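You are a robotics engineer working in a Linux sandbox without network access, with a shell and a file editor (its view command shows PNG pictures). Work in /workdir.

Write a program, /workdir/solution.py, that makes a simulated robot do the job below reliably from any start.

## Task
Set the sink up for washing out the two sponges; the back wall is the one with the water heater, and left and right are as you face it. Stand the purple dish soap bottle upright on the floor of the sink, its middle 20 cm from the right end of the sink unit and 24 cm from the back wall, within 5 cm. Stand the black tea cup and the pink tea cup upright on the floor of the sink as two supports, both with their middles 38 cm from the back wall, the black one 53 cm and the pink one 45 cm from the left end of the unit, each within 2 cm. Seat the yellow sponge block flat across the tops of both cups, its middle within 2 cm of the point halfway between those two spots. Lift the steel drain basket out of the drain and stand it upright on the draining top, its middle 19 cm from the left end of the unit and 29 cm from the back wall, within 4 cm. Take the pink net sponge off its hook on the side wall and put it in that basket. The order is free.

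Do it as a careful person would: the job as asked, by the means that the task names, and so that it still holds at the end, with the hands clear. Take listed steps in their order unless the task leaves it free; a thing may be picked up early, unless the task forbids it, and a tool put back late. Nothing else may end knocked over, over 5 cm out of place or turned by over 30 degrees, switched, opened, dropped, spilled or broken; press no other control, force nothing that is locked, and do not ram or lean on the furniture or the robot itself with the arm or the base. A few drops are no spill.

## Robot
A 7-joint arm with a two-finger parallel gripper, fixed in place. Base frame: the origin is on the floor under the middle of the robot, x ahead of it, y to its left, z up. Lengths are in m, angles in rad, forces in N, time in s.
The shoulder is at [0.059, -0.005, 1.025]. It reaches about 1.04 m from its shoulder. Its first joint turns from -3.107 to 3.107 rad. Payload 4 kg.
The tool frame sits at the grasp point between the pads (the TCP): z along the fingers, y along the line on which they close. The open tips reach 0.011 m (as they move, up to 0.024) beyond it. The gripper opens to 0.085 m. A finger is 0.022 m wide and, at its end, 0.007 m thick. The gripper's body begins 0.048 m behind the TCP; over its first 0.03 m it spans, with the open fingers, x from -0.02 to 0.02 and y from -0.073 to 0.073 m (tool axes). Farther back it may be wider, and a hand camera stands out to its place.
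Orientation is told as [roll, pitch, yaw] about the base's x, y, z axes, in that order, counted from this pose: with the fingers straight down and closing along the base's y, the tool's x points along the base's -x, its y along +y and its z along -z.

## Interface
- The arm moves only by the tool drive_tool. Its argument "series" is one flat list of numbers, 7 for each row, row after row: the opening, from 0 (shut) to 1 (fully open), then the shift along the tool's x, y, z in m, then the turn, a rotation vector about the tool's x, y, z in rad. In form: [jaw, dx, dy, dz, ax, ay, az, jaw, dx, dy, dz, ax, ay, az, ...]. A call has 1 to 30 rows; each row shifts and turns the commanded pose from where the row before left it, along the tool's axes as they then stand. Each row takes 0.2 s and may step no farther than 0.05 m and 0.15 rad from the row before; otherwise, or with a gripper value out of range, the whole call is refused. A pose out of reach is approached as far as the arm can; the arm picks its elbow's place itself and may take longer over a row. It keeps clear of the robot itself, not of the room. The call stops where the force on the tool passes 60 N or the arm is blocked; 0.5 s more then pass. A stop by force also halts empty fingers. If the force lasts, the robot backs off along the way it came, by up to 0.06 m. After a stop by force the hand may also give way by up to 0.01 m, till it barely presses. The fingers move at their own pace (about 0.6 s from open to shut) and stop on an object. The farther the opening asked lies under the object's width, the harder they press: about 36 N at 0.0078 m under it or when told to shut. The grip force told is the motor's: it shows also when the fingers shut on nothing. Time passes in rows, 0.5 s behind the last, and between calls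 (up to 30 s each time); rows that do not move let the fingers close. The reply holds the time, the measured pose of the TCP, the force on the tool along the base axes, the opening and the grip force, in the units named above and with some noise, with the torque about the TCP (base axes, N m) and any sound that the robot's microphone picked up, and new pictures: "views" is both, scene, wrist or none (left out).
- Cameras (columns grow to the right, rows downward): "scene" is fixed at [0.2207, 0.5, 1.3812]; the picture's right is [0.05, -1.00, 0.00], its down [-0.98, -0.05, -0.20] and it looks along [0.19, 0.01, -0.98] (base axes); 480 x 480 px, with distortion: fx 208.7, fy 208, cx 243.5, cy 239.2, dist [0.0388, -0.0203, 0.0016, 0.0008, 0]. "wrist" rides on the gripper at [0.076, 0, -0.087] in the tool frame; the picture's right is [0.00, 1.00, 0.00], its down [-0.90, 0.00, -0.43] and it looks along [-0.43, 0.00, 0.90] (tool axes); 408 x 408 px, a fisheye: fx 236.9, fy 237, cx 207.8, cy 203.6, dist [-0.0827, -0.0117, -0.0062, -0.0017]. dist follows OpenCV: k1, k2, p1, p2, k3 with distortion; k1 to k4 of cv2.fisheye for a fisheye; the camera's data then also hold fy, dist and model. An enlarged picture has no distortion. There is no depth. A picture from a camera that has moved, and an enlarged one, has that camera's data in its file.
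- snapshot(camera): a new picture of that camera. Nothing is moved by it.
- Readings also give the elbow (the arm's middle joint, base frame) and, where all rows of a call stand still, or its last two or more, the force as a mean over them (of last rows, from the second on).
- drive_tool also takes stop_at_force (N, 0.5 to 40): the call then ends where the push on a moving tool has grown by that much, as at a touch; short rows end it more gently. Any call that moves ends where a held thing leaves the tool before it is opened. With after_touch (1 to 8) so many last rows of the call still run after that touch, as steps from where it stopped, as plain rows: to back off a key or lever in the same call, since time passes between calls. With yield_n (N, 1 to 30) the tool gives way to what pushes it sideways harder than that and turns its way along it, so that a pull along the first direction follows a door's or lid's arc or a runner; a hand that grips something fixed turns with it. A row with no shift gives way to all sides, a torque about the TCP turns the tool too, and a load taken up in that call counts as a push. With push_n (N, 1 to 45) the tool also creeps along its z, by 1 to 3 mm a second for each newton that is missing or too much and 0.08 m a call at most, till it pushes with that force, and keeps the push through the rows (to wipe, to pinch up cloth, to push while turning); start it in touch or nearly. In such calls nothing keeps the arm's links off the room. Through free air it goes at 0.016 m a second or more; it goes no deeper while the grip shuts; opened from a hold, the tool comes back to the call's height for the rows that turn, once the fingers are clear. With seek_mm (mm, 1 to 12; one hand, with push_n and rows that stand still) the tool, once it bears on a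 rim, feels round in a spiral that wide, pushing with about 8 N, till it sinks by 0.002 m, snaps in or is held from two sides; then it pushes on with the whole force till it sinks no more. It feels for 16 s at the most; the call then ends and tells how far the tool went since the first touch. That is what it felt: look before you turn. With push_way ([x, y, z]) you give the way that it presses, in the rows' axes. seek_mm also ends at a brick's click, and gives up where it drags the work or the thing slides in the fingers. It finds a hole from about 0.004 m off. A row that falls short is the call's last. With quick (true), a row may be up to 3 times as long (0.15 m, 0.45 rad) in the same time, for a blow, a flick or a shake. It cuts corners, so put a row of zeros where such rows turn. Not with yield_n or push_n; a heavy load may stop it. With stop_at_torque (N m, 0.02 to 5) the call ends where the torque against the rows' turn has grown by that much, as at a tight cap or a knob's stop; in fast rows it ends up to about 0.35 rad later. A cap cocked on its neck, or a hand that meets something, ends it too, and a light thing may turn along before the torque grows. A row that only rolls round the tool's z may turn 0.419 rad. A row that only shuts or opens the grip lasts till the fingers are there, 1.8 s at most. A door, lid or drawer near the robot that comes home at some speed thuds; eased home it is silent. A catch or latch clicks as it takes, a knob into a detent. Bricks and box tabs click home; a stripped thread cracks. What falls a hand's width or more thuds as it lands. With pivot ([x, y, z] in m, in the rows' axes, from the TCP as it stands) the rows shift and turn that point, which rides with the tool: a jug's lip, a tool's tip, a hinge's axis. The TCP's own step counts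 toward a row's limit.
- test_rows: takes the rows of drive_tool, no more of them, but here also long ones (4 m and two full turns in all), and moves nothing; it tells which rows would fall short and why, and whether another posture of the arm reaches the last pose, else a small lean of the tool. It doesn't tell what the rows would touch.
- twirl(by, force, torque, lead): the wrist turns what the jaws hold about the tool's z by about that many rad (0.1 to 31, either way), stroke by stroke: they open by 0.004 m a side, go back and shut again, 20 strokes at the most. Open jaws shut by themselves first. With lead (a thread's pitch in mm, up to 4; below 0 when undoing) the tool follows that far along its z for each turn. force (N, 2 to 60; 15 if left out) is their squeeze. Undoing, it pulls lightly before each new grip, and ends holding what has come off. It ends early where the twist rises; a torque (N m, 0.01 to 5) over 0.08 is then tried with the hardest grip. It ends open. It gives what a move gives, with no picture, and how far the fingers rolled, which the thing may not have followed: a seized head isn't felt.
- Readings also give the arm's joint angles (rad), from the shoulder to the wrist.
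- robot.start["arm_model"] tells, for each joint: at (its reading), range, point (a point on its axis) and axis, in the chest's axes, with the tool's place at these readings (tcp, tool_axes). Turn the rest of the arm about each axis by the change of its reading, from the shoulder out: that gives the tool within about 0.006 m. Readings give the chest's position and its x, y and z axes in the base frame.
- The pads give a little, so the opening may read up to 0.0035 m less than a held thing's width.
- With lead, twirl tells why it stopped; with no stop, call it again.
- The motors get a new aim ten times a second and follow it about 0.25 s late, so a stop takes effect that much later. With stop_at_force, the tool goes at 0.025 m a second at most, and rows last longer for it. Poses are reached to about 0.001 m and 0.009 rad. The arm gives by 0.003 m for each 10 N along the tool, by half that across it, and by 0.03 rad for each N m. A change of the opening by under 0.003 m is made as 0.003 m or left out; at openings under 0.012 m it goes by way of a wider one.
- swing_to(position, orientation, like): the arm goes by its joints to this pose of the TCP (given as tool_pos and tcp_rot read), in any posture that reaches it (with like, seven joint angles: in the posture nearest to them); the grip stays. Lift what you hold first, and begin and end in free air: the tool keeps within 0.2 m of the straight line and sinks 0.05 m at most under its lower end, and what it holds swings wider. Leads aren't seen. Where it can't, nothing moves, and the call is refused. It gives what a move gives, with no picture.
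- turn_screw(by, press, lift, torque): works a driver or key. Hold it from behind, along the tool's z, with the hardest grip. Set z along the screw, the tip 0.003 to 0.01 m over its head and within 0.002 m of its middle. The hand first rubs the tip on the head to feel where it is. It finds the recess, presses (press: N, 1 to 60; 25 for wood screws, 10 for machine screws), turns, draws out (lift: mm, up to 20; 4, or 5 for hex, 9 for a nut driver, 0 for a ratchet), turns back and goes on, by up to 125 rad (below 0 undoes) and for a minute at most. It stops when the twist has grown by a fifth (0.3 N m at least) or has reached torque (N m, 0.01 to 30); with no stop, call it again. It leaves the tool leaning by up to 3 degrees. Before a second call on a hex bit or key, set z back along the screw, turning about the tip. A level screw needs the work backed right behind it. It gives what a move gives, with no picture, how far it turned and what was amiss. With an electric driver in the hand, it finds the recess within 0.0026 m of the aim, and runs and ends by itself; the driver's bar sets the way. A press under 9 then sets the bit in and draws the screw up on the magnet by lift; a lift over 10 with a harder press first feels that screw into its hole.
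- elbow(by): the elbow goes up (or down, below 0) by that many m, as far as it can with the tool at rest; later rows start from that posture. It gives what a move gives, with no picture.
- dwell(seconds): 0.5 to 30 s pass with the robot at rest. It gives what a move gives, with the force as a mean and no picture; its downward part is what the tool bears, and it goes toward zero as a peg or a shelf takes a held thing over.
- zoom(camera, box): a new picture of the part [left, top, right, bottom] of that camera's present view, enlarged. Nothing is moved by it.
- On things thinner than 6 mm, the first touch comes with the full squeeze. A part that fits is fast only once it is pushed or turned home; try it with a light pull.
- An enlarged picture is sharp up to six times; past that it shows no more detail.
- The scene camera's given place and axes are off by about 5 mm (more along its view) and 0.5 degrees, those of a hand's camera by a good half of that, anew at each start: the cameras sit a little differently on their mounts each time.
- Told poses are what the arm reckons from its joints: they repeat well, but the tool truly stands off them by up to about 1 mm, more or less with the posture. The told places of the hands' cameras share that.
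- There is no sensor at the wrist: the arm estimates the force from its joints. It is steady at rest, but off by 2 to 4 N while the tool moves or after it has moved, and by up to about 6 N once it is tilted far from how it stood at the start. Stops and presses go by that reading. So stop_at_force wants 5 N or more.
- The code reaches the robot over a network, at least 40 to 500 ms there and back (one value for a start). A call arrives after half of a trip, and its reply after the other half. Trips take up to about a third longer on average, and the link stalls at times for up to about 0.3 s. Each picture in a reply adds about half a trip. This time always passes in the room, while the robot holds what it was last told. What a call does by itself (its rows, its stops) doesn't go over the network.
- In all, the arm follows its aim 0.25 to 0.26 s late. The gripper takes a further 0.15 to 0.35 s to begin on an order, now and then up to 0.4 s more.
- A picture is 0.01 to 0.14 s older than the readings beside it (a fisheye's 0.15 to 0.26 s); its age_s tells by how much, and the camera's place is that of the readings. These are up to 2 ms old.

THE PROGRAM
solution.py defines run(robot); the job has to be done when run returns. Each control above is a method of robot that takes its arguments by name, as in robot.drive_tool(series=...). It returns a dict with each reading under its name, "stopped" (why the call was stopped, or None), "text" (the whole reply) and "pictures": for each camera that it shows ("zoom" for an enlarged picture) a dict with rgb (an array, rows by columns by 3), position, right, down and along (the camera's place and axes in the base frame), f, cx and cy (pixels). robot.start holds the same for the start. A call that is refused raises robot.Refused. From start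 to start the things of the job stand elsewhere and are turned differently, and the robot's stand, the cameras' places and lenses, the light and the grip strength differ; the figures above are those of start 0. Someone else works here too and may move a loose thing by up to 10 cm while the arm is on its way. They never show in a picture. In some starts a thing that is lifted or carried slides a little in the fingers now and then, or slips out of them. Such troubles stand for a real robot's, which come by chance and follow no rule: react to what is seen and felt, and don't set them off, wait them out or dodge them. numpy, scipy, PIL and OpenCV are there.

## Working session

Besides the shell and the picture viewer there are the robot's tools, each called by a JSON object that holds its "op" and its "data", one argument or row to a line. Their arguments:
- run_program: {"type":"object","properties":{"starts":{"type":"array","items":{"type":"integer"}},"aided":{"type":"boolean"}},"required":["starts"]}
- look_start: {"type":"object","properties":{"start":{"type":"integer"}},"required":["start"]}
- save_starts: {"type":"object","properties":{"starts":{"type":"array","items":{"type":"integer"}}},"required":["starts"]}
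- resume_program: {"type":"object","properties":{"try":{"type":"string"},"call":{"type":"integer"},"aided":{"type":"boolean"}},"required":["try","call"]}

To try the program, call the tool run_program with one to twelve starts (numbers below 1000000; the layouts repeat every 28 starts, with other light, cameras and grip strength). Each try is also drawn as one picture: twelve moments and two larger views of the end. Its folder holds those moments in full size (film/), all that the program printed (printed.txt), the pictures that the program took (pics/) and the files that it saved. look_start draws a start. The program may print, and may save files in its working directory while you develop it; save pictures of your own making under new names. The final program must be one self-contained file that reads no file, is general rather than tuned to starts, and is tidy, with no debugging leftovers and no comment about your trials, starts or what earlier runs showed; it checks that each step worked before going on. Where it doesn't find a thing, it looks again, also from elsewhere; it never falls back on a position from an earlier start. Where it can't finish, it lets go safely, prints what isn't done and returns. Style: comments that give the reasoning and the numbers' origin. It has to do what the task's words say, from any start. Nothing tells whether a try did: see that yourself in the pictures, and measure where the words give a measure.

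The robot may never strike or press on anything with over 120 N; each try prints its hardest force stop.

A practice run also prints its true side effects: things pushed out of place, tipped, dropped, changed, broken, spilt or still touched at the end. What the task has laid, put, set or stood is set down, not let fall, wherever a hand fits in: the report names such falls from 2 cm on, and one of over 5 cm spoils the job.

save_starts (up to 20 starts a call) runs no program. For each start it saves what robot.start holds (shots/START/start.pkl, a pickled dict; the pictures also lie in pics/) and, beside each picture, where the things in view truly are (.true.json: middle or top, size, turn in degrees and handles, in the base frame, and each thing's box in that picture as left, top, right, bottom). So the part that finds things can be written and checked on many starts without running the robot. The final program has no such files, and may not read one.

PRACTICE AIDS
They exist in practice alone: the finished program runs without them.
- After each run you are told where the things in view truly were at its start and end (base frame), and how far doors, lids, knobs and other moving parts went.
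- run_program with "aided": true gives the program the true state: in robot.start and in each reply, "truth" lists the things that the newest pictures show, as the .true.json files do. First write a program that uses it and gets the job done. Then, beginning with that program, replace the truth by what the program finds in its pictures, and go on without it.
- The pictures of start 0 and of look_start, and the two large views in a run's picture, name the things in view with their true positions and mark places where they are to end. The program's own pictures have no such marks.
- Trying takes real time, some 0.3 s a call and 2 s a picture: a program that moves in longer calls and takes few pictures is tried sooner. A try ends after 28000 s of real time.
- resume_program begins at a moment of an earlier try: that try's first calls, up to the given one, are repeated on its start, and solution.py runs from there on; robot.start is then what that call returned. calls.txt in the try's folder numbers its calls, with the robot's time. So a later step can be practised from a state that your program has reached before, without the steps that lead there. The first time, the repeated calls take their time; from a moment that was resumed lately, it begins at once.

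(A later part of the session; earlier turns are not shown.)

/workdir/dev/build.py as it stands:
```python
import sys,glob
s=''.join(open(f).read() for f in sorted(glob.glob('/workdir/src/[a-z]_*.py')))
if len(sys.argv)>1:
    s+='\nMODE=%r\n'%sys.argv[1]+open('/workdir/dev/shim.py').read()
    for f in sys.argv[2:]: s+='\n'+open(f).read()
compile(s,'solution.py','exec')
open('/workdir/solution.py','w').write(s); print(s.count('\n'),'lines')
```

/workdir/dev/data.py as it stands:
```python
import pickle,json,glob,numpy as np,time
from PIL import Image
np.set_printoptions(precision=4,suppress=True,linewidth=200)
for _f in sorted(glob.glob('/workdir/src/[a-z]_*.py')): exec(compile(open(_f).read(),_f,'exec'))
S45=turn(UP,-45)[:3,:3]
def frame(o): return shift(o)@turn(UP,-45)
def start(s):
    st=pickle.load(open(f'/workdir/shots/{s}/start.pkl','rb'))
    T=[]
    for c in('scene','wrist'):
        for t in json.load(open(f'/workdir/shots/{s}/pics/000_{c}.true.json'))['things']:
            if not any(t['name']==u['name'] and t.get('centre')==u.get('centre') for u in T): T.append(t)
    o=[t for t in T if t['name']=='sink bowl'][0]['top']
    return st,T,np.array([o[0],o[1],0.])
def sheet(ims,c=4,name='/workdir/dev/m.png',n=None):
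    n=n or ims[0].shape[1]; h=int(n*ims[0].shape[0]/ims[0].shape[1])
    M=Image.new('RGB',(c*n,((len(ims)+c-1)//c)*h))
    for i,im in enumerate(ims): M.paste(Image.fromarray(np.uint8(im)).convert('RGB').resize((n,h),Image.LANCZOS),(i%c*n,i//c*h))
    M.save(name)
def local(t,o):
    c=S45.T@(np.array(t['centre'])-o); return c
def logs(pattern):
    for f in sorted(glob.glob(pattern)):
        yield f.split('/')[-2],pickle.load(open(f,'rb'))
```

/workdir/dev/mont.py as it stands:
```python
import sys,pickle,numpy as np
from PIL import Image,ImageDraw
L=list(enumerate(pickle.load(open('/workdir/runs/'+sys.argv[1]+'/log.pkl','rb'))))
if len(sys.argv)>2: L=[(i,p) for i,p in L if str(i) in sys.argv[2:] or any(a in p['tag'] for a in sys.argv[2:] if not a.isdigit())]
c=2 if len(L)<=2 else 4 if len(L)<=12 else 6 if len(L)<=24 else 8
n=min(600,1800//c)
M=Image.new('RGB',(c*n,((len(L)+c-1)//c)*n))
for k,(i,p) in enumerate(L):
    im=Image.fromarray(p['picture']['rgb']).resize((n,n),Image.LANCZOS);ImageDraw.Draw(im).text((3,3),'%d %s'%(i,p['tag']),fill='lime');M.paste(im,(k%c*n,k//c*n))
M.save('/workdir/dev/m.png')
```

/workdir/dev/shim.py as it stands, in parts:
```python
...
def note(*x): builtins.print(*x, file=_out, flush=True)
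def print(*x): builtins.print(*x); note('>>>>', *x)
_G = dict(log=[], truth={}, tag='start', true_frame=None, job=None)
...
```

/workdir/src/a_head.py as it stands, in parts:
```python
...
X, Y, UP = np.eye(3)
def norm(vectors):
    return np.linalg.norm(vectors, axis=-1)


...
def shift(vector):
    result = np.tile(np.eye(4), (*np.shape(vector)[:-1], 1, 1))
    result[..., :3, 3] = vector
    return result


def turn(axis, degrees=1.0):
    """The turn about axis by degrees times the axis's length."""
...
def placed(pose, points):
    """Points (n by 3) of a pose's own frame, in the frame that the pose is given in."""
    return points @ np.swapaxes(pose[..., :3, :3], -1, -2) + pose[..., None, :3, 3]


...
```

{"op": "run_program", "data": {
  "starts": [10,11,12,13,14,15,16,17,18,19],
  "aided": true
}}

```text
start 10: the program ran to its end; ended at 161 s after 75 calls; force stops 0; side effects: strainer is still touched; picture: runs/011_start10/film.png
truly, at the start (base frame, m): dish soap bottle middle [0.141, 0.676, 0.894], turned -37.0 degrees; sink bowl top [0.485, 0.279, 0.64], turned -45.0 degrees; tea cup middle [0.075, 0.547, 0.839], turned 133.0 degrees; tea cup middle [0.179, 0.463, 0.839], turned -52.0 degrees; kitchen sponge middle [0.516, 0.135, 0.655]; drain basket middle [0.52, 0.311, 0.588], turned -25.0 degrees; draining top top [0.127, 0.58, 0.8], turned -45.0 degrees; net sponge middle [0.662, -0.005, 1.163], turned -40.0 degrees; heater outlet lever middle [0.513, 0.338, 0.94], turned to 0.0 degrees (shut 0.0, open 70.0); cold tap spout middle [0.675, 0.344, 0.922], turned to 0.0 degrees (shut 0.0, open 100.0)
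truly, at the end (base frame, m): dish soap bottle middle [0.643, 0.222, 0.734], turned -31.0 degrees; sink bowl top [0.485, 0.279, 0.64], turned -45.0 degrees; tea cup middle [0.359, 0.303, 0.679], turned 134.0 degrees; tea cup middle [0.304, 0.361, 0.679], turned -52.0 degrees; kitchen sponge middle [0.516, 0.135, 0.655]; drain basket middle [0.52, 0.311, 0.648], turned -25.0 degrees; draining top top [0.127, 0.58, 0.8], turned -45.0 degrees; net sponge middle [0.662, -0.005, 1.163], turned -40.0 degrees; cold tap spout middle [0.675, 0.344, 0.922], turned to 0.0 degrees (shut 0.0, open 100.0); heater outlet hose middle [0.483, 0.453, 0.988], turned to 0.0 degrees (shut 0.0, open 40.0); cold tap handle middle [0.693, 0.432, 1.042], turned to 0.0 degrees (shut 0.0, open 150.0); heater water valve middle [0.655, 0.47, 1.049], turned to 180.0 degrees (shut 0.0, open 180.0)
truly, parts that move: heater outlet lever turns from 0 (shut) to 70 (open) degrees: 0 at the start, 0 to 0 on the way, 0 at the end; cold tap spout turns from 0 (shut) to 100 (open) degrees: 0 at the start, 0 to 0 on the way, 0 at the end; heater outlet hose turns from 0 (shut) to 40 (open) degrees: 0 at the start, 0 to 0 on the way, 0 at the end; heater ignition button slides from 0 (shut) to 5 (open) mm: -0 at the start, -0 to -0 on the way, -0 at the end; heater temperature dial turns from 0 (shut) to 200 (open) degrees: 100 at the start, 100 to 100 on the way, 100 at the end; heater battery drawer slides from 0 (shut) to 85 (open) mm: 0 at the start, 0 to 0 on the way, 0 at the end; spare gas cock turns from 0 (shut) to 90 (open) degrees: 0 at the start, 0 to 0 on the way, 0 at the end; heater gas cock turns from 0 (shut) to 90 (open) degrees: 90 at the start, 90 to 90 on the way, 90 at the end
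drain basket: found no free way

start 11: the program ran to its end; ended at 138 s after 73 calls; force stops 0; side effects: strainer is still touched; picture: runs/011_start11/film.png
truly, at the start (base frame, m): dish soap bottle middle [0.165, 0.711, 0.894], turned 10.0 degrees; sink bowl top [0.591, 0.314, 0.64], turned -45.0 degrees; tea cup middle [0.167, 0.585, 0.839], turned 46.0 degrees; tea cup middle [0.273, 0.525, 0.839], turned -174.0 degrees; kitchen sponge middle [0.622, 0.17, 0.655]; drain basket middle [0.626, 0.347, 0.588], turned -25.0 degrees; draining top top [0.233, 0.615, 0.8], turned -45.0 degrees; heater outlet lever middle [0.619, 0.374, 0.94], turned to 0.0 degrees (shut 0.0, open 70.0); heater outlet hose middle [0.589, 0.488, 0.988], turned to 0.0 degrees (shut 0.0, open 40.0); heater ignition button middle [0.557, 0.558, 1.093], slid to -0.0 (shut 0.0, open 0.005); heater temperature dial middle [0.568, 0.568, 1.093], turned to 100.0 degrees (shut 0.0, open 200.0); heater capacity slider middle [0.565, 0.612, 1.018], slid to 0.032 (shut 0.0, open 0.032)
truly, at the end (base frame, m): dish soap bottle middle [0.749, 0.255, 0.734], turned -30.0 degrees; sink bowl top [0.591, 0.314, 0.64], turned -45.0 degrees; tea cup middle [0.467, 0.338, 0.679], turned 46.0 degrees; tea cup middle [0.411, 0.396, 0.679], turned -175.0 degrees; kitchen sponge middle [0.622, 0.17, 0.655]; drain basket middle [0.626, 0.347, 0.648], turned -25.0 degrees; draining top top [0.233, 0.615, 0.8], turned -45.0 degrees; heater outlet lever middle [0.619, 0.374, 0.94], turned to 0.0 degrees (shut 0.0, open 70.0); cold tap spout middle [0.782, 0.38, 0.922], turned to 0.0 degrees (shut 0.0, open 100.0); heater outlet hose middle [0.589, 0.488, 0.988], turned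 to 0.0 degrees (shut 0.0, open 40.0); cold tap handle middle [0.799, 0.467, 1.042], turned to 0.0 degrees (shut 0.0, open 150.0); heater water valve middle [0.761, 0.505, 1.049], turned to 180.0 degrees (shut 0.0, open 180.0); heater capacity slider middle [0.565, 0.612, 1.018], slid to 0.032 (shut 0.0, open 0.032)
truly, parts that move: heater outlet lever turns from 0 (shut) to 70 (open) degrees: 0 at the start, 0 to 0 on the way, 0 at the end; heater outlet hose turns from 0 (shut) to 40 (open) degrees: 0 at the start, 0 to 0 on the way, 0 at the end; heater ignition button slides from 0 (shut) to 5 (open) mm: -0 at the start, -0 to -0 on the way, -0 at the end; heater temperature dial turns from 0 (shut) to 200 (open) degrees: 100 at the start, 100 to 100 on the way, 100 at the end; heater capacity slider slides from 0 (shut) to 32 (open) mm: 32 at the start, 32 to 32 on the way, 32 at the end; heater battery drawer slides from 0 (shut) to 85 (open) mm: 0 at the start, 0 to 0 on the way, 0 at the end; spare gas cock turns from 0 (shut) to 90 (open) degrees: 0 at the start, 0 to 0 on the way, 0 at the end; heater gas cock turns from 0 (shut) to 90 (open) degrees: 90 at the start, 90 to 90 on the way, 90 at the end
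drain basket: found no free way

start 12: the program ran to its end; ended at 169 s after 78 calls; force stops 0; side effects: strainer is still touched; picture: runs/011_start12/film.png
truly, at the start (base frame, m): dish soap bottle middle [0.143, 0.74, 0.894], turned -2.0 degrees; sink bowl top [0.52, 0.314, 0.64], turned -45.0 degrees; tea cup middle [0.025, 0.66, 0.839], turned -134.0 degrees; tea cup middle [0.195, 0.494, 0.839], turned -100.0 degrees; kitchen sponge middle [0.551, 0.17, 0.655]; drain basket middle [0.556, 0.347, 0.588], turned -25.0 degrees; draining top top [0.162, 0.615, 0.8], turned -45.0 degrees; net sponge middle [0.697, 0.031, 1.163], turned -40.0 degrees; heater outlet hose middle [0.518, 0.488, 0.988], turned to 0.0 degrees (shut 0.0, open 40.0); heater outlet lever middle [0.549, 0.374, 0.94], turned to 0.0 degrees (shut 0.0, open 70.0); heater ignition button middle [0.486, 0.557, 1.093], slid to -0.0 (shut 0.0, open 0.005); heater temperature dial middle [0.497, 0.568, 1.093], turned to 100.0 degrees (shut 0.0, open 200.0); heater battery drawer middle [0.427, 0.745, 1.076], slid to 0.0 (shut 0.0, open 0.085)
truly, at the end (base frame, m): dish soap bottle middle [0.678, 0.255, 0.734], turned -30.0 degrees; sink bowl top [0.52, 0.314, 0.64], turned -45.0 degrees; tea cup middle [0.396, 0.339, 0.679], turned -133.0 degrees; tea cup middle [0.339, 0.395, 0.679], turned -100.0 degrees; kitchen sponge middle [0.551, 0.17, 0.655]; drain basket middle [0.556, 0.347, 0.648], turned -25.0 degrees; draining top top [0.162, 0.615, 0.8], turned -45.0 degrees; net sponge middle [0.697, 0.031, 1.163], turned -40.0 degrees; heater outlet lever middle [0.549, 0.374, 0.94], turned to 0.0 degrees (shut 0.0, open 70.0); cold tap spout middle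 [0.711, 0.38, 0.922], turned to 0.0 degrees (shut 0.0, open 100.0); heater outlet hose middle [0.518, 0.488, 0.988], turned to 0.0 degrees (shut 0.0, open 40.0); cold tap handle middle [0.728, 0.467, 1.042], turned to 0.0 degrees (shut 0.0, open 150.0)
truly, parts that move: heater outlet hose turns from 0 (shut) to 40 (open) degrees: 0 at the start, 0 to 0 on the way, 0 at the end; heater outlet lever turns from 0 (shut) to 70 (open) degrees: 0 at the start, 0 to 0 on the way, 0 at the end; heater ignition button slides from 0 (shut) to 5 (open) mm: -0 at the start, -0 to -0 on the way, -0 at the end; heater temperature dial turns from 0 (shut) to 200 (open) degrees: 100 at the start, 100 to 100 on the way, 100 at the end; heater battery drawer slides from 0 (shut) to 85 (open) mm: 0 at the start, 0 to 0 on the way, 0 at the end; spare gas cock turns from 0 (shut) to 90 (open) degrees: 0 at the start, 0 to 0 on the way, 0 at the end; heater gas cock turns from 0 (shut) to 90 (open) degrees: 90 at the start, 90 to 90 on the way, 90 at the end; heater capacity slider slides from 0 (shut) to 32 (open) mm: 32 at the start, 32 to 32 on the way, 32 at the end
drain basket: found no free way

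start 13: the program ran to its end; ended at 173 s after 85 calls; force stops 0; side effects: strainer is still touched; picture: runs/011_start13/film.png
truly, at the start (base frame, m): dish soap bottle middle [0.155, 0.613, 0.894], turned 27.0 degrees; sink bowl top [0.52, 0.314, 0.64], turned -45.0 degrees; tea cup middle [0.058, 0.646, 0.839], turned -161.0 degrees; tea cup middle [0.177, 0.53, 0.839], turned -45.0 degrees; kitchen sponge middle [0.551, 0.17, 0.655]; drain basket middle [0.556, 0.347, 0.588], turned -25.0 degrees; draining top top [0.162, 0.615, 0.8], turned -45.0 degrees; net sponge middle [0.697, 0.031, 1.163], turned -40.0 degrees; heater outlet lever middle [0.549, 0.374, 0.94], turned to 0.0 degrees (shut 0.0, open 70.0); cold tap spout middle [0.711, 0.38, 0.922], turned to 0.0 degrees (shut 0.0, open 100.0); heater outlet hose middle [0.518, 0.488, 0.988], turned to 0.0 degrees (shut 0.0, open 40.0); cold tap handle middle [0.728, 0.467, 1.042], turned to 0.0 degrees (shut 0.0, open 150.0); heater water valve middle [0.69, 0.505, 1.049], turned to 180.0 degrees (shut 0.0, open 180.0); heater ignition button middle [0.486, 0.557, 1.093], slid to -0.0 (shut 0.0, open 0.005); heater temperature dial middle [0.497, 0.568, 1.093], turned to 100.0 degrees (shut 0.0, open 200.0)
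truly, at the end (base frame, m): dish soap bottle middle [0.678, 0.257, 0.734], turned 60.0 degrees; sink bowl top [0.52, 0.314, 0.64], turned -45.0 degrees; tea cup middle [0.394, 0.339, 0.679], turned -170.0 degrees; tea cup middle [0.337, 0.396, 0.679], turned -45.0 degrees; kitchen sponge middle [0.551, 0.17, 0.655]; drain basket middle [0.555, 0.348, 0.639], turned -25.0 degrees; draining top top [0.162, 0.615, 0.8], turned -45.0 degrees; net sponge middle [0.697, 0.031, 1.163], turned -40.0 degrees; cold tap spout middle [0.711, 0.38, 0.922], turned to 0.0 degrees (shut 0.0, open 100.0); heater outlet hose middle [0.518, 0.488, 0.988], turned to 0.0 degrees (shut 0.0, open 40.0); cold tap handle middle [0.728, 0.467, 1.042], turned to 0.0 degrees (shut 0.0, open 150.0)
truly, parts that move: heater outlet lever turns from 0 (shut) to 70 (open) degrees: 0 at the start, 0 to 0 on the way, 0 at the end; cold tap spout turns from 0 (shut) to 100 (open) degrees: 0 at the start, 0 to 0 on the way, 0 at the end; heater outlet hose turns from 0 (shut) to 40 (open) degrees: 0 at the start, 0 to 0 on the way, 0 at the end; cold tap handle turns from 0 (shut) to 150 (open) degrees: 0 at the start, 0 to 0 on the way, 0 at the end; heater water valve turns from 0 (shut) to 180 (open) degrees: 180 at the start, 180 to 180 on the way, 180 at the end; heater ignition button slides from 0 (shut) to 5 (open) mm: -0 at the start, -0 to -0 on the way, -0 at the end; heater temperature dial turns from 0 (shut) to 200 (open) degrees: 100 at the start, 100 to 100 on the way, 100 at the end; heater battery drawer slides from 0 (shut) to 85 (open) mm: 0 at the start, 0 to 0 on the way, 0 at the end
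drain basket: found no free way

start 14: the program ran to its end; ended at 154 s after 78 calls; force stops 0; side effects: strainer is still touched; picture: runs/011_start14/film.png
truly, at the start (base frame, m): dish soap bottle middle [0.108, 0.725, 0.894], turned -143.0 degrees; sink bowl top [0.485, 0.35, 0.64], turned -45.0 degrees; tea cup middle [0.04, 0.663, 0.839], turned 152.0 degrees; tea cup middle [0.141, 0.566, 0.839], turned -45.0 degrees; kitchen sponge middle [0.516, 0.205, 0.655]; drain basket middle [0.52, 0.382, 0.588], turned -25.0 degrees; draining top top [0.127, 0.651, 0.8], turned -45.0 degrees; net sponge middle [0.662, 0.066, 1.163], turned -40.0 degrees
truly, at the end (base frame, m): dish soap bottle middle [0.641, 0.29, 0.734], turned 149.0 degrees; sink bowl top [0.485, 0.35, 0.64], turned -45.0 degrees; tea cup middle [0.36, 0.374, 0.679], turned 152.0 degrees; tea cup middle [0.304, 0.431, 0.679], turned -45.0 degrees; kitchen sponge middle [0.516, 0.205, 0.655]; drain basket middle [0.52, 0.384, 0.639], turned -25.0 degrees; draining top top [0.127, 0.651, 0.8], turned -45.0 degrees; net sponge middle [0.662, 0.066, 1.163], turned -40.0 degrees; heater outlet lever middle [0.513, 0.409, 0.94], turned to 0.0 degrees (shut 0.0, open 70.0); cold tap spout middle [0.675, 0.415, 0.922], turned to 0.0 degrees (shut 0.0, open 100.0); heater outlet hose middle [0.483, 0.523, 0.988], turned to 0.0 degrees (shut 0.0, open 40.0)
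truly, parts that move: heater outlet lever turns from 0 (shut) to 70 (open) degrees: 0 at the start, 0 to 0 on the way, 0 at the end; heater outlet hose turns from 0 (shut) to 40 (open) degrees: 0 at the start, 0 to 0 on the way, 0 at the end; heater ignition button slides from 0 (shut) to 5 (open) mm: -0 at the start, -0 to -0 on the way, -0 at the end; heater temperature dial turns from 0 (shut) to 200 (open) degrees: 100 at the start, 100 to 100 on the way, 100 at the end; spare gas cock turns from 0 (shut) to 90 (open) degrees: 0 at the start, 0 to 0 on the way, 0 at the end; heater gas cock turns from 0 (shut) to 90 (open) degrees: 90 at the start, 90 to 90 on the way, 90 at the end; heater capacity slider slides from 0 (shut) to 32 (open) mm: 32 at the start, 32 to 32 on the way, 32 at the end; heater battery drawer slides from 0 (shut) to 85 (open) mm: 0 at the start, 0 to 0 on the way, 0 at the end
drain basket: found no free way

start 15: the program ran to its end; ended at 161 s after 77 calls; force stops 0; side effects: strainer is still touched; picture: runs/011_start15/film.png
truly, at the start (base frame, m): dish soap bottle middle [0.156, 0.586, 0.894], turned 116.0 degrees; sink bowl top [0.52, 0.243, 0.64], turned -45.0 degrees; tea cup middle [0.07, 0.537, 0.839], turned -45.0 degrees; tea cup middle [0.203, 0.456, 0.839], turned 98.0 degrees; kitchen sponge middle [0.551, 0.099, 0.655]; drain basket middle [0.556, 0.276, 0.588], turned -25.0 degrees; draining top top [0.162, 0.545, 0.8], turned -45.0 degrees; net sponge middle [0.698, -0.04, 1.163], turned -40.0 degrees; heater outlet lever middle [0.549, 0.303, 0.94], turned to 0.0 degrees (shut 0.0, open 70.0); heater outlet hose middle [0.518, 0.417, 0.988], turned to 0.0 degrees (shut 0.0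, open 40.0); heater ignition button middle [0.486, 0.487, 1.093], slid to -0.0 (shut 0.0, open 0.005); heater temperature dial middle [0.497, 0.497, 1.093], turned to 100.0 degrees (shut 0.0, open 200.0); cold tap spout middle [0.711, 0.309, 0.922], turned to 0.0 degrees (shut 0.0, open 100.0); heater water valve middle [0.69, 0.434, 1.049], turned to 180.0 degrees (shut 0.0, open 180.0); cold tap handle middle [0.728, 0.396, 1.042], turned to 0.0 degrees (shut 0.0, open 150.0); heater capacity slider middle [0.494, 0.541, 1.018], slid to 0.032 (shut 0.0, open 0.032)
truly, at the end (base frame, m): dish soap bottle middle [0.678, 0.183, 0.734], turned 60.0 degrees; sink bowl top [0.52, 0.243, 0.64], turned -45.0 degrees; tea cup middle [0.397, 0.267, 0.679], turned -47.0 degrees; tea cup middle [0.34, 0.323, 0.679], turned 99.0 degrees; kitchen sponge middle [0.551, 0.099, 0.655]; drain basket middle [0.556, 0.277, 0.649], turned -25.0 degrees; draining top top [0.162, 0.545, 0.8], turned -45.0 degrees; net sponge middle [0.698, -0.04, 1.163], turned -40.0 degrees; heater outlet lever middle [0.549, 0.303, 0.94], turned to 0.0 degrees (shut 0.0, open 70.0); cold tap spout middle [0.711, 0.309, 0.922], turned to 0.0 degrees (shut 0.0, open 100.0); heater outlet hose middle [0.518, 0.417, 0.988], turned to 0.0 degrees (shut 0.0, open 40.0); cold tap handle middle [0.728, 0.396, 1.042], turned to 0.0 degrees (shut 0.0, open 150.0); heater water valve middle [0.69, 0.434, 1.049], turned to 180.0 degrees (shut 0.0, open 180.0); heater capacity slider middle [0.494, 0.541, 1.018], slid to 0.032 (shut 0.0, open 0.032)
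truly, parts that move: heater outlet lever turns from 0 (shut) to 70 (open) degrees: 0 at the start, 0 to 0 on the way, 0 at the end; heater outlet hose turns from 0 (shut) to 40 (open) degrees: 0 at the start, 0 to 0 on the way, 0 at the end; heater ignition button slides from 0 (shut) to 5 (open) mm: -0 at the start, -0 to -0 on the way, -0 at the end; heater temperature dial turns from 0 (shut) to 200 (open) degrees: 100 at the start, 100 to 100 on the way, 100 at the end; cold tap spout turns from 0 (shut) to 100 (open) degrees: 0 at the start, 0 to 0 on the way, 0 at the end; heater water valve turns from 0 (shut) to 180 (open) degrees: 180 at the start, 180 to 180 on the way, 180 at the end; cold tap handle turns from 0 (shut) to 150 (open) degrees: 0 at the start, 0 to 0 on the way, 0 at the end; heater capacity slider slides from 0 (shut) to 32 (open) mm: 32 at the start, 32 to 32 on the way, 32 at the end
drain basket: found no free way

start 16: the program ran to its end; ended at 166 s after 80 calls; force stops 0; side effects: strainer is still touched; picture: runs/011_start16/film.png
truly, at the start (base frame, m): dish soap bottle middle [0.161, 0.617, 0.894], turned -8.0 degrees; sink bowl top [0.52, 0.243, 0.64], turned -45.0 degrees; tea cup middle [0.034, 0.547, 0.839], turned 116.0 degrees; tea cup middle [0.177, 0.46, 0.839], turned -45.0 degrees; drain basket middle [0.556, 0.276, 0.588], turned -25.0 degrees; draining top top [0.162, 0.545, 0.8], turned -45.0 degrees; spare gas cock middle [0.33, 0.73, 0.897], turned to 0.0 degrees (shut 0.0, open 90.0); heater gas cock middle [0.268, 0.792, 1.007], turned to 90.0 degrees (shut 0.0, open 90.0); drain lid middle [0.25, 0.771, 0.813], turned -20.0 degrees
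truly, at the end (base frame, m): dish soap bottle middle [0.678, 0.184, 0.734], turned -30.0 degrees; sink bowl top [0.52, 0.243, 0.64], turned -45.0 degrees; tea cup middle [0.396, 0.267, 0.679], turned 115.0 degrees; kitchen sponge middle [0.551, 0.099, 0.655]; drain basket middle [0.557, 0.277, 0.648], turned -25.0 degrees; draining top top [0.162, 0.545, 0.8], turned -45.0 degrees
truly, parts that move: spare gas cock turns from 0 (shut) to 90 (open) degrees: 0 at the start, 0 to 0 on the way, 0 at the end; heater gas cock turns from 0 (shut) to 90 (open) degrees: 90 at the start, 90 to 90 on the way, 90 at the end; heater outlet hose turns from 0 (shut) to 40 (open) degrees: 0 at the start, 0 to 0 on the way, 0 at the end; heater capacity slider slides from 0 (shut) to 32 (open) mm: 32 at the start, 32 to 32 on the way, 32 at the end; heater battery drawer slides from 0 (shut) to 85 (open) mm: 0 at the start, 0 to 0 on the way, 0 at the end; heater outlet lever turns from 0 (shut) to 70 (open) degrees: 0 at the start, 0 to 0 on the way, 0 at the end; cold tap spout turns from 0 (shut) to 100 (open) degrees: 0 at the start, 0 to 0 on the way, 0 at the end; cold tap handle turns from 0 (shut) to 150 (open) degrees: 0 at the start, 0 to 0 on the way, 0 at the end
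drain basket: found no free way

start 17: the program ran to its end; ended at 175 s after 74 calls; force stops 0; side effects: yunomi tipped; strainer is still touched; picture: runs/011_start17/film.png
truly, at the start (base frame, m): dish soap bottle middle [0.143, 0.641, 0.894], turned 125.0 degrees; sink bowl top [0.52, 0.314, 0.64], turned -45.0 degrees; tea cup middle [0.07, 0.608, 0.839], turned -45.0 degrees; tea cup middle [0.216, 0.511, 0.839], turned -59.0 degrees; kitchen sponge middle [0.551, 0.17, 0.655]; drain basket middle [0.556, 0.347, 0.588], turned -25.0 degrees; draining top top [0.162, 0.615, 0.8], turned -45.0 degrees; net sponge middle [0.697, 0.031, 1.163], turned -40.0 degrees; heater outlet lever middle [0.549, 0.374, 0.94], turned to 0.0 degrees (shut 0.0, open 70.0)
truly, at the end (base frame, m): dish soap bottle middle [0.679, 0.255, 0.734], turned 150.0 degrees; sink bowl top [0.52, 0.314, 0.64], turned -45.0 degrees; tea cup middle [0.395, 0.338, 0.679], turned -39.0 degrees; tea cup middle [0.35, 0.391, 0.67], turned -138.0 degrees; kitchen sponge middle [0.551, 0.17, 0.655]; drain basket middle [0.557, 0.347, 0.648], turned -25.0 degrees; draining top top [0.162, 0.615, 0.8], turned -45.0 degrees; net sponge middle [0.697, 0.031, 1.163], turned -40.0 degrees; cold tap spout middle [0.711, 0.38, 0.922], turned to 0.0 degrees (shut 0.0, open 100.0); heater outlet hose middle [0.518, 0.488, 0.988], turned to 0.0 degrees (shut 0.0, open 40.0); cold tap handle middle [0.728, 0.467, 1.042], turned to 0.0 degrees (shut 0.0, open 150.0); heater water valve middle [0.69, 0.505, 1.049], turned to 180.0 degrees (shut 0.0, open 180.0); heater capacity slider middle [0.494, 0.612, 1.018], slid to 0.032 (shut 0.0, open 0.032)
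truly, parts that move: heater outlet lever turns from 0 (shut) to 70 (open) degrees: 0 at the start, 0 to 0 on the way, 0 at the end; heater outlet hose turns from 0 (shut) to 40 (open) degrees: 0 at the start, 0 to 0 on the way, 0 at the end; heater ignition button slides from 0 (shut) to 5 (open) mm: -0 at the start, -0 to -0 on the way, -0 at the end; heater temperature dial turns from 0 (shut) to 200 (open) degrees: 100 at the start, 100 to 100 on the way, 100 at the end; heater capacity slider slides from 0 (shut) to 32 (open) mm: 32 at the start, 32 to 32 on the way, 32 at the end; heater battery drawer slides from 0 (shut) to 85 (open) mm: 0 at the start, 0 to 0 on the way, 0 at the end; spare gas cock turns from 0 (shut) to 90 (open) degrees: 0 at the start, 0 to 0 on the way, 0 at the end; heater gas cock turns from 0 (shut) to 90 (open) degrees: 90 at the start, 90 to 90 on the way, 90 at the end
drain basket: found no free way

start 18: the program ran to its end; ended at 186 s after 78 calls; force stops 0; side effects: strainer is still touched; picture: runs/011_start18/film.png
truly, at the start (base frame, m): dish soap bottle middle [0.13, 0.662, 0.894], turned 158.0 degrees; sink bowl top [0.52, 0.314, 0.64], turned -45.0 degrees; tea cup middle [0.017, 0.636, 0.839], turned 79.0 degrees; tea cup middle [0.206, 0.498, 0.839], turned 41.0 degrees; kitchen sponge middle [0.551, 0.17, 0.655]; drain basket middle [0.556, 0.347, 0.588], turned -25.0 degrees; draining top top [0.162, 0.615, 0.8], turned -45.0 degrees; net sponge middle [0.697, 0.031, 1.163], turned -40.0 degrees; heater outlet lever middle [0.549, 0.374, 0.94], turned to 0.0 degrees (shut 0.0, open 70.0)
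truly, at the end (base frame, m): dish soap bottle middle [0.678, 0.255, 0.734], turned 150.0 degrees; sink bowl top [0.52, 0.314, 0.64], turned -45.0 degrees; tea cup middle [0.395, 0.339, 0.679], turned 79.0 degrees; tea cup middle [0.339, 0.395, 0.679], turned 41.0 degrees; kitchen sponge middle [0.551, 0.17, 0.655]; drain basket middle [0.556, 0.347, 0.648], turned -25.0 degrees; draining top top [0.162, 0.615, 0.8], turned -45.0 degrees; net sponge middle [0.697, 0.031, 1.163], turned -40.0 degrees; cold tap spout middle [0.711, 0.38, 0.922], turned to 0.0 degrees (shut 0.0, open 100.0); heater outlet hose middle [0.518, 0.488, 0.988], turned to 0.0 degrees (shut 0.0, open 40.0); cold tap handle middle [0.728, 0.467, 1.042], turned to 0.0 degrees (shut 0.0, open 150.0); heater water valve middle [0.69, 0.505, 1.049], turned to 180.0 degrees (shut 0.0, open 180.0); heater capacity slider middle [0.494, 0.612, 1.018], slid to 0.032 (shut 0.0, open 0.032)
truly, parts that move: heater outlet lever turns from 0 (shut) to 70 (open) degrees: 0 at the start, 0 to 0 on the way, 0 at the end; heater outlet hose turns from 0 (shut) to 40 (open) degrees: 0 at the start, 0 to 0 on the way, 0 at the end; heater ignition button slides from 0 (shut) to 5 (open) mm: -0 at the start, -0 to -0 on the way, -0 at the end; heater temperature dial turns from 0 (shut) to 200 (open) degrees: 100 at the start, 100 to 100 on the way, 100 at the end; heater capacity slider slides from 0 (shut) to 32 (open) mm: 32 at the start, 32 to 32 on the way, 32 at the end; heater battery drawer slides from 0 (shut) to 85 (open) mm: 0 at the start, 0 to 0 on the way, 0 at the end; spare gas cock turns from 0 (shut) to 90 (open) degrees: 0 at the start, 0 to 0 on the way, 0 at the end; heater gas cock turns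 from 0 (shut) to 90 (open) degrees: 90 at the start, 90 to 90 on the way, 90 at the end
drain basket: found no free way

start 19: the program ran to its end; ended at 146 s after 73 calls; force stops 0; side effects: strainer is still touched; picture: runs/011_start19/film.png
truly, at the start (base frame, m): dish soap bottle middle [0.204, 0.605, 0.894], turned -158.0 degrees; sink bowl top [0.556, 0.279, 0.64], turned -45.0 degrees; tea cup middle [0.082, 0.581, 0.839], turned 116.0 degrees; tea cup middle [0.212, 0.495, 0.839], turned -45.0 degrees; kitchen sponge middle [0.587, 0.134, 0.655]; drain basket middle [0.591, 0.311, 0.588], turned -25.0 degrees; net sponge middle [0.733, -0.005, 1.163], turned -40.0 degrees; heater outlet hose middle [0.553, 0.453, 0.988], turned to 0.0 degrees (shut 0.0, open 40.0); heater ignition button middle [0.522, 0.522, 1.093], slid to -0.0 (shut 0.0, open 0.005); heater outlet lever middle [0.584, 0.338, 0.94], turned to 0.0 degrees (shut 0.0, open 70.0); heater temperature dial middle [0.533, 0.533, 1.093], turned to 100.0 degrees (shut 0.0, open 200.0); heater battery drawer middle [0.463, 0.71, 1.076], slid to 0.0 (shut 0.0, open 0.085); cold tap spout middle [0.746, 0.344, 0.922], turned to 0.0 degrees (shut 0.0, open 100.0)
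truly, at the end (base frame, m): dish soap bottle middle [0.714, 0.219, 0.734], turned 150.0 degrees; sink bowl top [0.556, 0.279, 0.64], turned -45.0 degrees; tea cup middle [0.431, 0.303, 0.679], turned 116.0 degrees; tea cup middle [0.375, 0.36, 0.679], turned -45.0 degrees; kitchen sponge middle [0.587, 0.134, 0.655]; drain basket middle [0.592, 0.311, 0.638], turned -25.0 degrees; draining top top [0.198, 0.58, 0.8], turned -45.0 degrees; net sponge middle [0.733, -0.005, 1.163], turned -40.0 degrees; cold tap spout middle [0.746, 0.344, 0.922], turned to 0.0 degrees (shut 0.0, open 100.0); heater outlet hose middle [0.553, 0.453, 0.988], turned to 0.0 degrees (shut 0.0, open 40.0)
truly, parts that move: heater outlet hose turns from 0 (shut) to 40 (open) degrees: 0 at the start, 0 to 0 on the way, 0 at the end; heater ignition button slides from 0 (shut) to 5 (open) mm: -0 at the start, -0 to -0 on the way, -0 at the end; heater outlet lever turns from 0 (shut) to 70 (open) degrees: 0 at the start, 0 to 0 on the way, 0 at the end; heater temperature dial turns from 0 (shut) to 200 (open) degrees: 100 at the start, 100 to 100 on the way, 100 at the end; heater battery drawer slides from 0 (shut) to 85 (open) mm: 0 at the start, 0 to 0 on the way, 0 at the end; cold tap spout turns from 0 (shut) to 100 (open) degrees: 0 at the start, 0 to 0 on the way, 0 at the end; spare gas cock turns from 0 (shut) to 90 (open) degrees: 0 at the start, 0 to 0 on the way, 0 at the end; heater gas cock turns from 0 (shut) to 90 (open) degrees: 90 at the start, 90 to 90 on the way, 90 at the end
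drain basket: found no free way
```

```bash
cd /workdir; sed -n '/^lift soap/,$p' runs/011_start17/out.txt | grep -v '^close_in\|^pick' | cut -c1-200 | sed -n '1,45p'; tail -8 runs/011_start17/out.txt | cut -c1-200; grep -h "ARM NEAR" runs/01[01]*/out.txt | sort | head; cat > dev/troubles.py <<'E'
exec(open('/workdir/dev/data.py').read())
import sys
for n,L in logs('/workdir/runs/'+sys.argv[1]+'*/log.pkl'):
    last={}; ev=[]; rel={}
    for i,e in enumerate(L):
        F=e['true_frame']; 
        if F is None or not e['truth']: continue
        hand=inv(F)@e['frame']@e['hand']
        cur={}
        for t in e['truth']:
            if 'centre' in t and 'moves' not in t: cur.setdefault(t['name'],[]).append((placed(inv(F),np.array([t['centre']]))[0],t))
        held={'soap bottle':'dish soap bottle','pink cup':'tea cup','black cup':'tea cup','yellow sponge':'kitchen sponge'}.get(e['held'],e['held'])
        for name,l in cur.items():
            for c,t in l:
                if name==held and norm(c-hand[:3,3])<.075:
                    r=placed(inv(hand),c[None])[0]
                    if e['held'] in rel and norm(r-rel[e['held']])>.0045: ev.append(f"{i} {e['tag']} slid {(hand[:3,:3]@(r-rel[e['held']])*1000).round()} tilt {t.get('tilt')}")
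                    rel[e['held']]=r; last.setdefault(name,[]).append(None)
                else:
                    old=last.get(name,[]); ds=[norm(c-o) for o in old if o is not None]
                    if i>2 and ds and min(ds)>.006 and not (e['tag'].startswith('move') ): ev.append(f"{i} {e['tag']} {name} moved {min(ds):.3f} to {c.round(3)} tilt {t.get('tilt')}")
                    elif t.get('tilt') and t['tilt']>20 and (not ds or min(ds)>.006): ev.append(f"{i} {e['tag']} {name} TIPPED {c.round(3)} {t['tilt']}")
                    last.setdefault(name,[]).append(c)
        if not e['held']: rel={}
    print(n,*ev,sep='\n    ')
E
python dev/troubles.py 01[01]
```

```text
lift soap bottle
  #19 drive_tool t=56 [-0.499 -0.043  0.965 80.026 39.821  0.096] gap 0.058 37.8 F [ 0.4  0.3 -1.8] q [ 1.7  0.7 -0.1  1.4  0.9  0.9 -1.7] 
      ARM NEAR 0.060 elbow [-0.3  -0.38  1.36] wrist [-0.53 -0.24  1.2 ]
  #20 look 7 lift:soap bottle
      held truth: centre-tcp [ 0.0007  0.0081 -0.0309] tilt 0 yaw 125.0 [0.839, 1.028]
carry soap bottle
  #21 drive_tool t=62 [-0.16  -0.003  0.93  96.031 30.427  1.347] gap 0.058 37.5 F [-0.1  1.  -2.1] q [ 0.5  0.5 -0.5  1.9  0.6  0.3 -0.6] 
  #22 drive_tool t=66 [  0.156   0.061   0.806 104.808  39.821   0.43 ] gap 0.058 37.4 F [ 2.1  0.  -1.7] q [-0.4  1.2 -1.   1.6  0.9  0.4  0.3] 
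      ARM NEAR 0.052 elbow [ 0.25 -0.4   1.19] wrist [ 0.21 -0.13  1.04]
  #23 look 8 carry:soap bottle
      held truth: centre-tcp [-0.003   0.0086 -0.0312] tilt 0 yaw 150.0 [0.68, 0.87]
set_down soap bottle
  #24 drive_tool t=68 [  0.156   0.061   0.806 105.533  39.993  -0.143] gap 0.058 37.3 F [ 2.1  0.1 -1.6] q [-0.4  1.2 -1.   1.6  0.9  0.4  0.3] 
      ARM NEAR 0.051 elbow [ 0.25 -0.4   1.19] wrist [ 0.21 -0.13  1.04]
  #25 drive_tool t=73 [  0.156   0.062   0.766 105.007  39.821   0.096] gap 0.058 37.6 F [ 0.  -1.7 -0.6] q [-0.3  1.2 -0.9  1.6  0.9  0.3  0.3] stopped in row 21: the force on the tool changed by as 
      ARM NEAR 0.050 elbow [ 0.26 -0.39  1.18] wrist [ 0.21 -0.13  1.  ]
let_go soap bottle
  #26 drive_tool t=75 [  0.156   0.062   0.766 105.023  39.878  -0.   ] gap 0.0851 0.1 F [ 0.3 -1.5  0.9] q [-0.3  1.2 -0.9  1.6  0.9  0.3  0.3] 
      ARM NEAR 0.051 elbow [ 0.26 -0.39  1.18] wrist [ 0.21 -0.13  1.  ]
  #27 drive_tool t=77 [  0.171   0.005   0.835 104.824  39.821   0.334] gap 0.0851 0.0 F [0.6 0.1 1.3] q [-0.5  1.1 -1.1  1.7  0.9  0.4  0.3] 
      ARM NEAR 0.046 elbow [ 0.26 -0.46  1.22] wrist [ 0.22 -0.19  1.07]
  #28 look 9 move:soap bottle
   at soap bottle [0.1541 0.0707 0.64  ] -165.0
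move pink cup
  #29 drive_tool t=83 [ -0.149  -0.169   1.079 180.08   -0.115  -0.   ] gap 0.0851 0.1 F [ 2.3 -0.3  1.1] q [-0.   0.6 -1.6  1.5  0.6  1.6  0.8] 
  #30 swing_to t=88 [ -0.15   -0.17    1.08  180.08   -0.115   0.115] gap 0.0851 0.0 F [0.7 0.8 1.2] q [ 0.9  0.2 -0.1  1.6  0.   1.4  1.4] 
  #31 drive_tool t=91 [ -0.32   -0.095   0.941 149.879  25.096   0.214] gap 0.0851 0.1 F [ 0.5  1.  -0.1] q [ 1.   0.4 -0.1  1.9 -0.4  0.6  1.1] 
  #32 look 10 close_in:pink cup
   at pink cup [-0.3543 -0.0757  0.8   ] 0.0
  #33 drive_tool t=95 [ -0.337  -0.085   0.9   149.937  24.924  -0.268] gap 0.0851 0.2 F [ 0.4 -0.9  0.3] q [ 1.   0.5 -0.1  1.9 -0.5  0.5  1.1] 
  #34 look 11 close_in:pink cup
   at pink cup [-0.3543 -0.0757  0.8   ] 0.0
  #35 drive_tool t=98 [ -0.352  -0.076   0.86  150.337  24.981   0.214] gap 0.0851 0.0 F [1.1 0.  2.1] q [ 1.   0.6 -0.2  1.9 -0.5  0.4  1.1] 
  #36 look 12 close_in:pink cup
   at pink cup [-0.3543 -0.0757  0.8   ] 0.0
  #37 drive_tool t=101 [ -0.352  -0.077   0.86  150.312  25.096   0.107] gap 0.0652 38.1 F [ 1.1 -0.6  2. ] q [ 1.   0.6 -0.2  1.9 -0.5  0.4  1.1] 
  #38 look 13 pick:pink cup
      held truth: centre-tcp [-0.1739 -0.0337 -0.0211] tilt 0 yaw -45.0 [0.8, 0.878]
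      held truth: centre-tcp [-0.0021  0.0009 -0.0211] tilt 0 yaw -59.0 [0.8, 0.878]
lift pink cup
  #39 drive_tool t=103 [ -0.352  -0.077   0.899 150.312  24.981   0.107] gap 0.0652 37.6 F [-0.4 -1.1 -1.4] q [ 1.   0.5 -0.1  1.8 -0.4  0.5  1.1] 
  #40 look 14 lift:pink cup
      held truth: centre-tcp [-0.0013  0.0005 -0.0211] tilt 0 yaw -59.0 [0.839, 0.917]
carry pink cup
  #41 drive_tool t=108 [ -0.183  -0.071   0.74  150.229  25.382  -0.   ] gap 0.0652 37.8 F [ 1.3 -0.5  0.1] q [ 0.4  0.9 -0.4  2.  -0.5  0.2  1.7] 
      held truth: centre-tcp [-0.0004  0.0025 -0.0419] tilt 0 yaw -25.0 [0.549, 0.626]
lift drain basket
  #73 drive_tool t=174 [ 0.003  0.047  0.69  20.274  0.407 17.074] gap 0.0036 33.2 F [ 1.1 -1.  -1.3] q [ 0.7  1.   0.4  1.6 -1.1  0.5 -0.1] 
  #74 look 28 lift:drain basket
      held truth: centre-tcp [-0.0001  0.0025 -0.0419] tilt 0 yaw -25.0 [0.609, 0.686]
carry drain basket
>>>> drain basket: found no free way
cpu 8.682589816
      ARM NEAR 0.042 elbow [-0.29 -0.41  1.37] wrist [-0.55 -0.3   1.24]
      ARM NEAR 0.046 elbow [ 0.26 -0.42  1.28] wrist [ 0.22 -0.19  1.07]
      ARM NEAR 0.046 elbow [ 0.26 -0.46  1.22] wrist [ 0.22 -0.19  1.07]
      ARM NEAR 0.048 elbow [-0.29 -0.41  1.38] wrist [-0.55 -0.29  1.23]
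      ARM NEAR 0.050 elbow [ 0.26 -0.39  1.18] wrist [ 0.21 -0.13  1.  ]
      ARM NEAR 0.050 elbow [ 0.26 -0.46  1.23] wrist [ 0.22 -0.19  1.08]
      ARM NEAR 0.050 elbow [-0.3  -0.39  1.36] wrist [-0.54 -0.27  1.21]
      ARM NEAR 0.051 elbow [ 0.25 -0.4   1.19] wrist [ 0.21 -0.13  1.04]
      ARM NEAR 0.051 elbow [ 0.26 -0.35  1.23] wrist [ 0.2  -0.13  1.  ]
      ARM NEAR 0.051 elbow [ 0.26 -0.35  1.23] wrist [ 0.21 -0.13  1.  ]
010_start6
    8 carry:soap bottle slid [ 0.  0. -7.] tilt 1
010_start9
    10 close_in:pink cup tea cup moved 0.055 to [-0.406 -0.144  0.839] tilt 0
011_start10
    8 carry:soap bottle slid [-2.  0. -5.] tilt 1
011_start11
011_start12
011_start13
    18 close_in:black cup tea cup moved 0.067 to [-0.507 -0.131  0.839] tilt 0
011_start14
011_start15
    17 close_in:black cup tea cup moved 0.057 to [-0.506 -0.163  0.839] tilt 0
011_start16
011_start17
    21 lift:black cup slid [  2.  -0. -36.] tilt 0
    22 carry:black cup tea cup moved 0.023 to [-0.163 -0.066  0.678] tilt 67
    23 move:black cup tea cup TIPPED [-0.175 -0.066  0.67 ] 88
011_start18
011_start19
```

```bash
cd /workdir; sed -n '/^move black/,/^move drain/p' runs/011_start17/out.txt | grep -v '^close_in\|^pick' | cut -c1-230; python dev/mont.py 011_start17 16 19 20 21 22 23 24 25
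```

```text
move black cup
  #48 drive_tool t=124 [ -0.491  -0.13    0.942 150.114  24.981   0.   ] gap 0.0851 0.1 F [-0.2 -0.7  0.7] q [ 1.4  0.5 -0.   1.7 -0.3  0.6  0.6] 
  #49 look 17 close_in:black cup
   at black cup [-0.5261 -0.1103  0.8   ] 0.0
  #50 drive_tool t=127 [ -0.508  -0.121   0.899 150.14   24.981   0.107] gap 0.0851 0.1 F [ 1.3 -1.7  1.2] q [ 1.5  0.6 -0.   1.7 -0.3  0.5  0.6] 
  #51 look 18 close_in:black cup
   at black cup [-0.5261 -0.1103  0.8   ] 0.0
  #52 drive_tool t=130 [ -0.524  -0.111   0.86  149.484  25.096  -0.   ] gap 0.0851 0.0 F [ 4.3 -0.8  0.6] q [ 1.5  0.7 -0.   1.7 -0.3  0.4  0.6] 
  #53 look 19 close_in:black cup
   at black cup [-0.5261 -0.1103  0.8   ] 0.0
  #54 drive_tool t=133 [ -0.524  -0.112   0.86  149.599  25.096   0.   ] gap 0.0633 37.6 F [ 4.1 -0.9  0.6] q [ 1.5  0.7 -0.   1.7 -0.3  0.4  0.6] 
  #55 look 20 pick:black cup
      held truth: centre-tcp [-0.0027  0.0007 -0.0212] tilt 0 yaw -44.0 [0.8, 0.878]
lift black cup
  #56 drive_tool t=136 [ -0.525  -0.111   0.9   149.611  24.981   0.054] gap 0.0629 36.3 F [ 0.9 -0.8 -0.3] q [ 1.5  0.6  0.   1.6 -0.3  0.5  0.6] 
  #57 look 21 lift:black cup
      held truth: centre-tcp [-0.0008  0.0004 -0.0576] tilt 0 yaw -39.0 [0.803, 0.881]
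carry black cup
  #58 drive_tool t=142 [ -0.103  -0.071   0.789 149.687  25.497  -0.107] gap 0.0629 35.9 F [ 2.3  0.5 -1.3] q [ 0.3  0.7 -0.3  1.9 -0.5  0.4  1.8] 
  #59 look 22 carry:black cup
      held truth: centre-tcp [-0.0026  0.0013 -0.0574] tilt 1 yaw -39.0 [0.693, 0.772]
      held truth: centre-tcp [-0.0592  0.0042 -0.1114] tilt 67 yaw -85.0 [0.625, 0.731]
set_down black cup
  #60 drive_tool t=144 [ -0.102  -0.072   0.79  149.624  24.981   0.107] gap 0.0629 36.5 F [ 2.5  0.4 -1.6] q [ 0.3  0.7 -0.3  1.9 -0.5  0.4  1.8] 
  #61 drive_tool t=149 [ -0.103  -0.072   0.736 149.739  24.981   0.107] gap 0.0629 36.4 F [-0.2 -0.5  1.3] q [ 0.3  0.9 -0.4  1.9 -0.5  0.3  1.8] stopped in row 25: the force on the tool changed by as much as was ask
let_go black cup
  #62 drive_tool t=152 [ -0.103  -0.072   0.736 149.624  24.981   0.107] gap 0.0847 0.2 F [-0.2 -0.2  0.9] q [ 0.3  0.9 -0.4  1.9 -0.5  0.3  1.8] 
  #63 drive_tool t=154 [ -0.07   -0.091   0.818 149.599  24.981   0.   ] gap 0.0847 0.1 F [0.7 1.5 1.2] q [ 0.2  0.7 -0.3  1.9 -0.4  0.5  1.8] 
  #64 look 23 move:black cup
   at black cup [-0.1054 -0.0714  0.64  ] 0.0
move drain basket
```

View /workdir/dev/m.png

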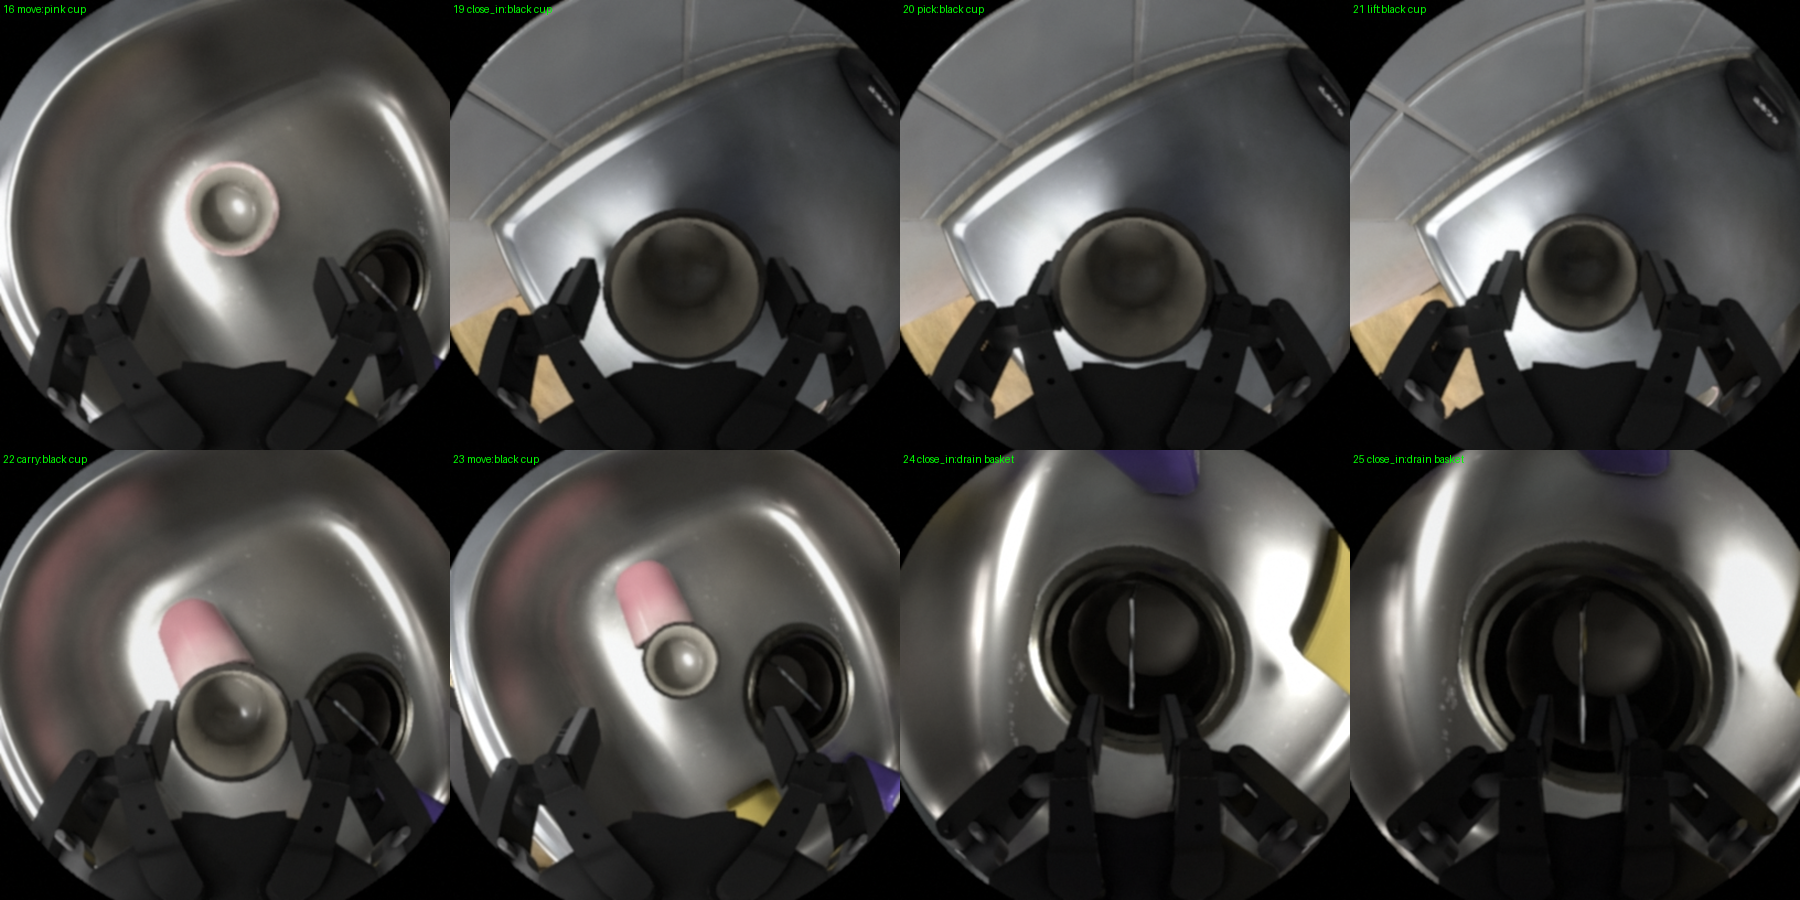

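```bash
cd /workdir; cat > dev/x1.py <<'E'
def before_run(job):
    a=job.arm; a.frame=_G['true_frame']=shift([.52,.314,0])@turn(UP,-45); a.opening=0
    for by in (.3,.3,.3):
        a.reply=a.robot.elbow(by=by); note(a.reply['text']); note(placed(inv(a.frame),np.array([a.reply['elbow']])))
E
python dev/build.py truth dev/x1.py
```

```text
982 lines
```

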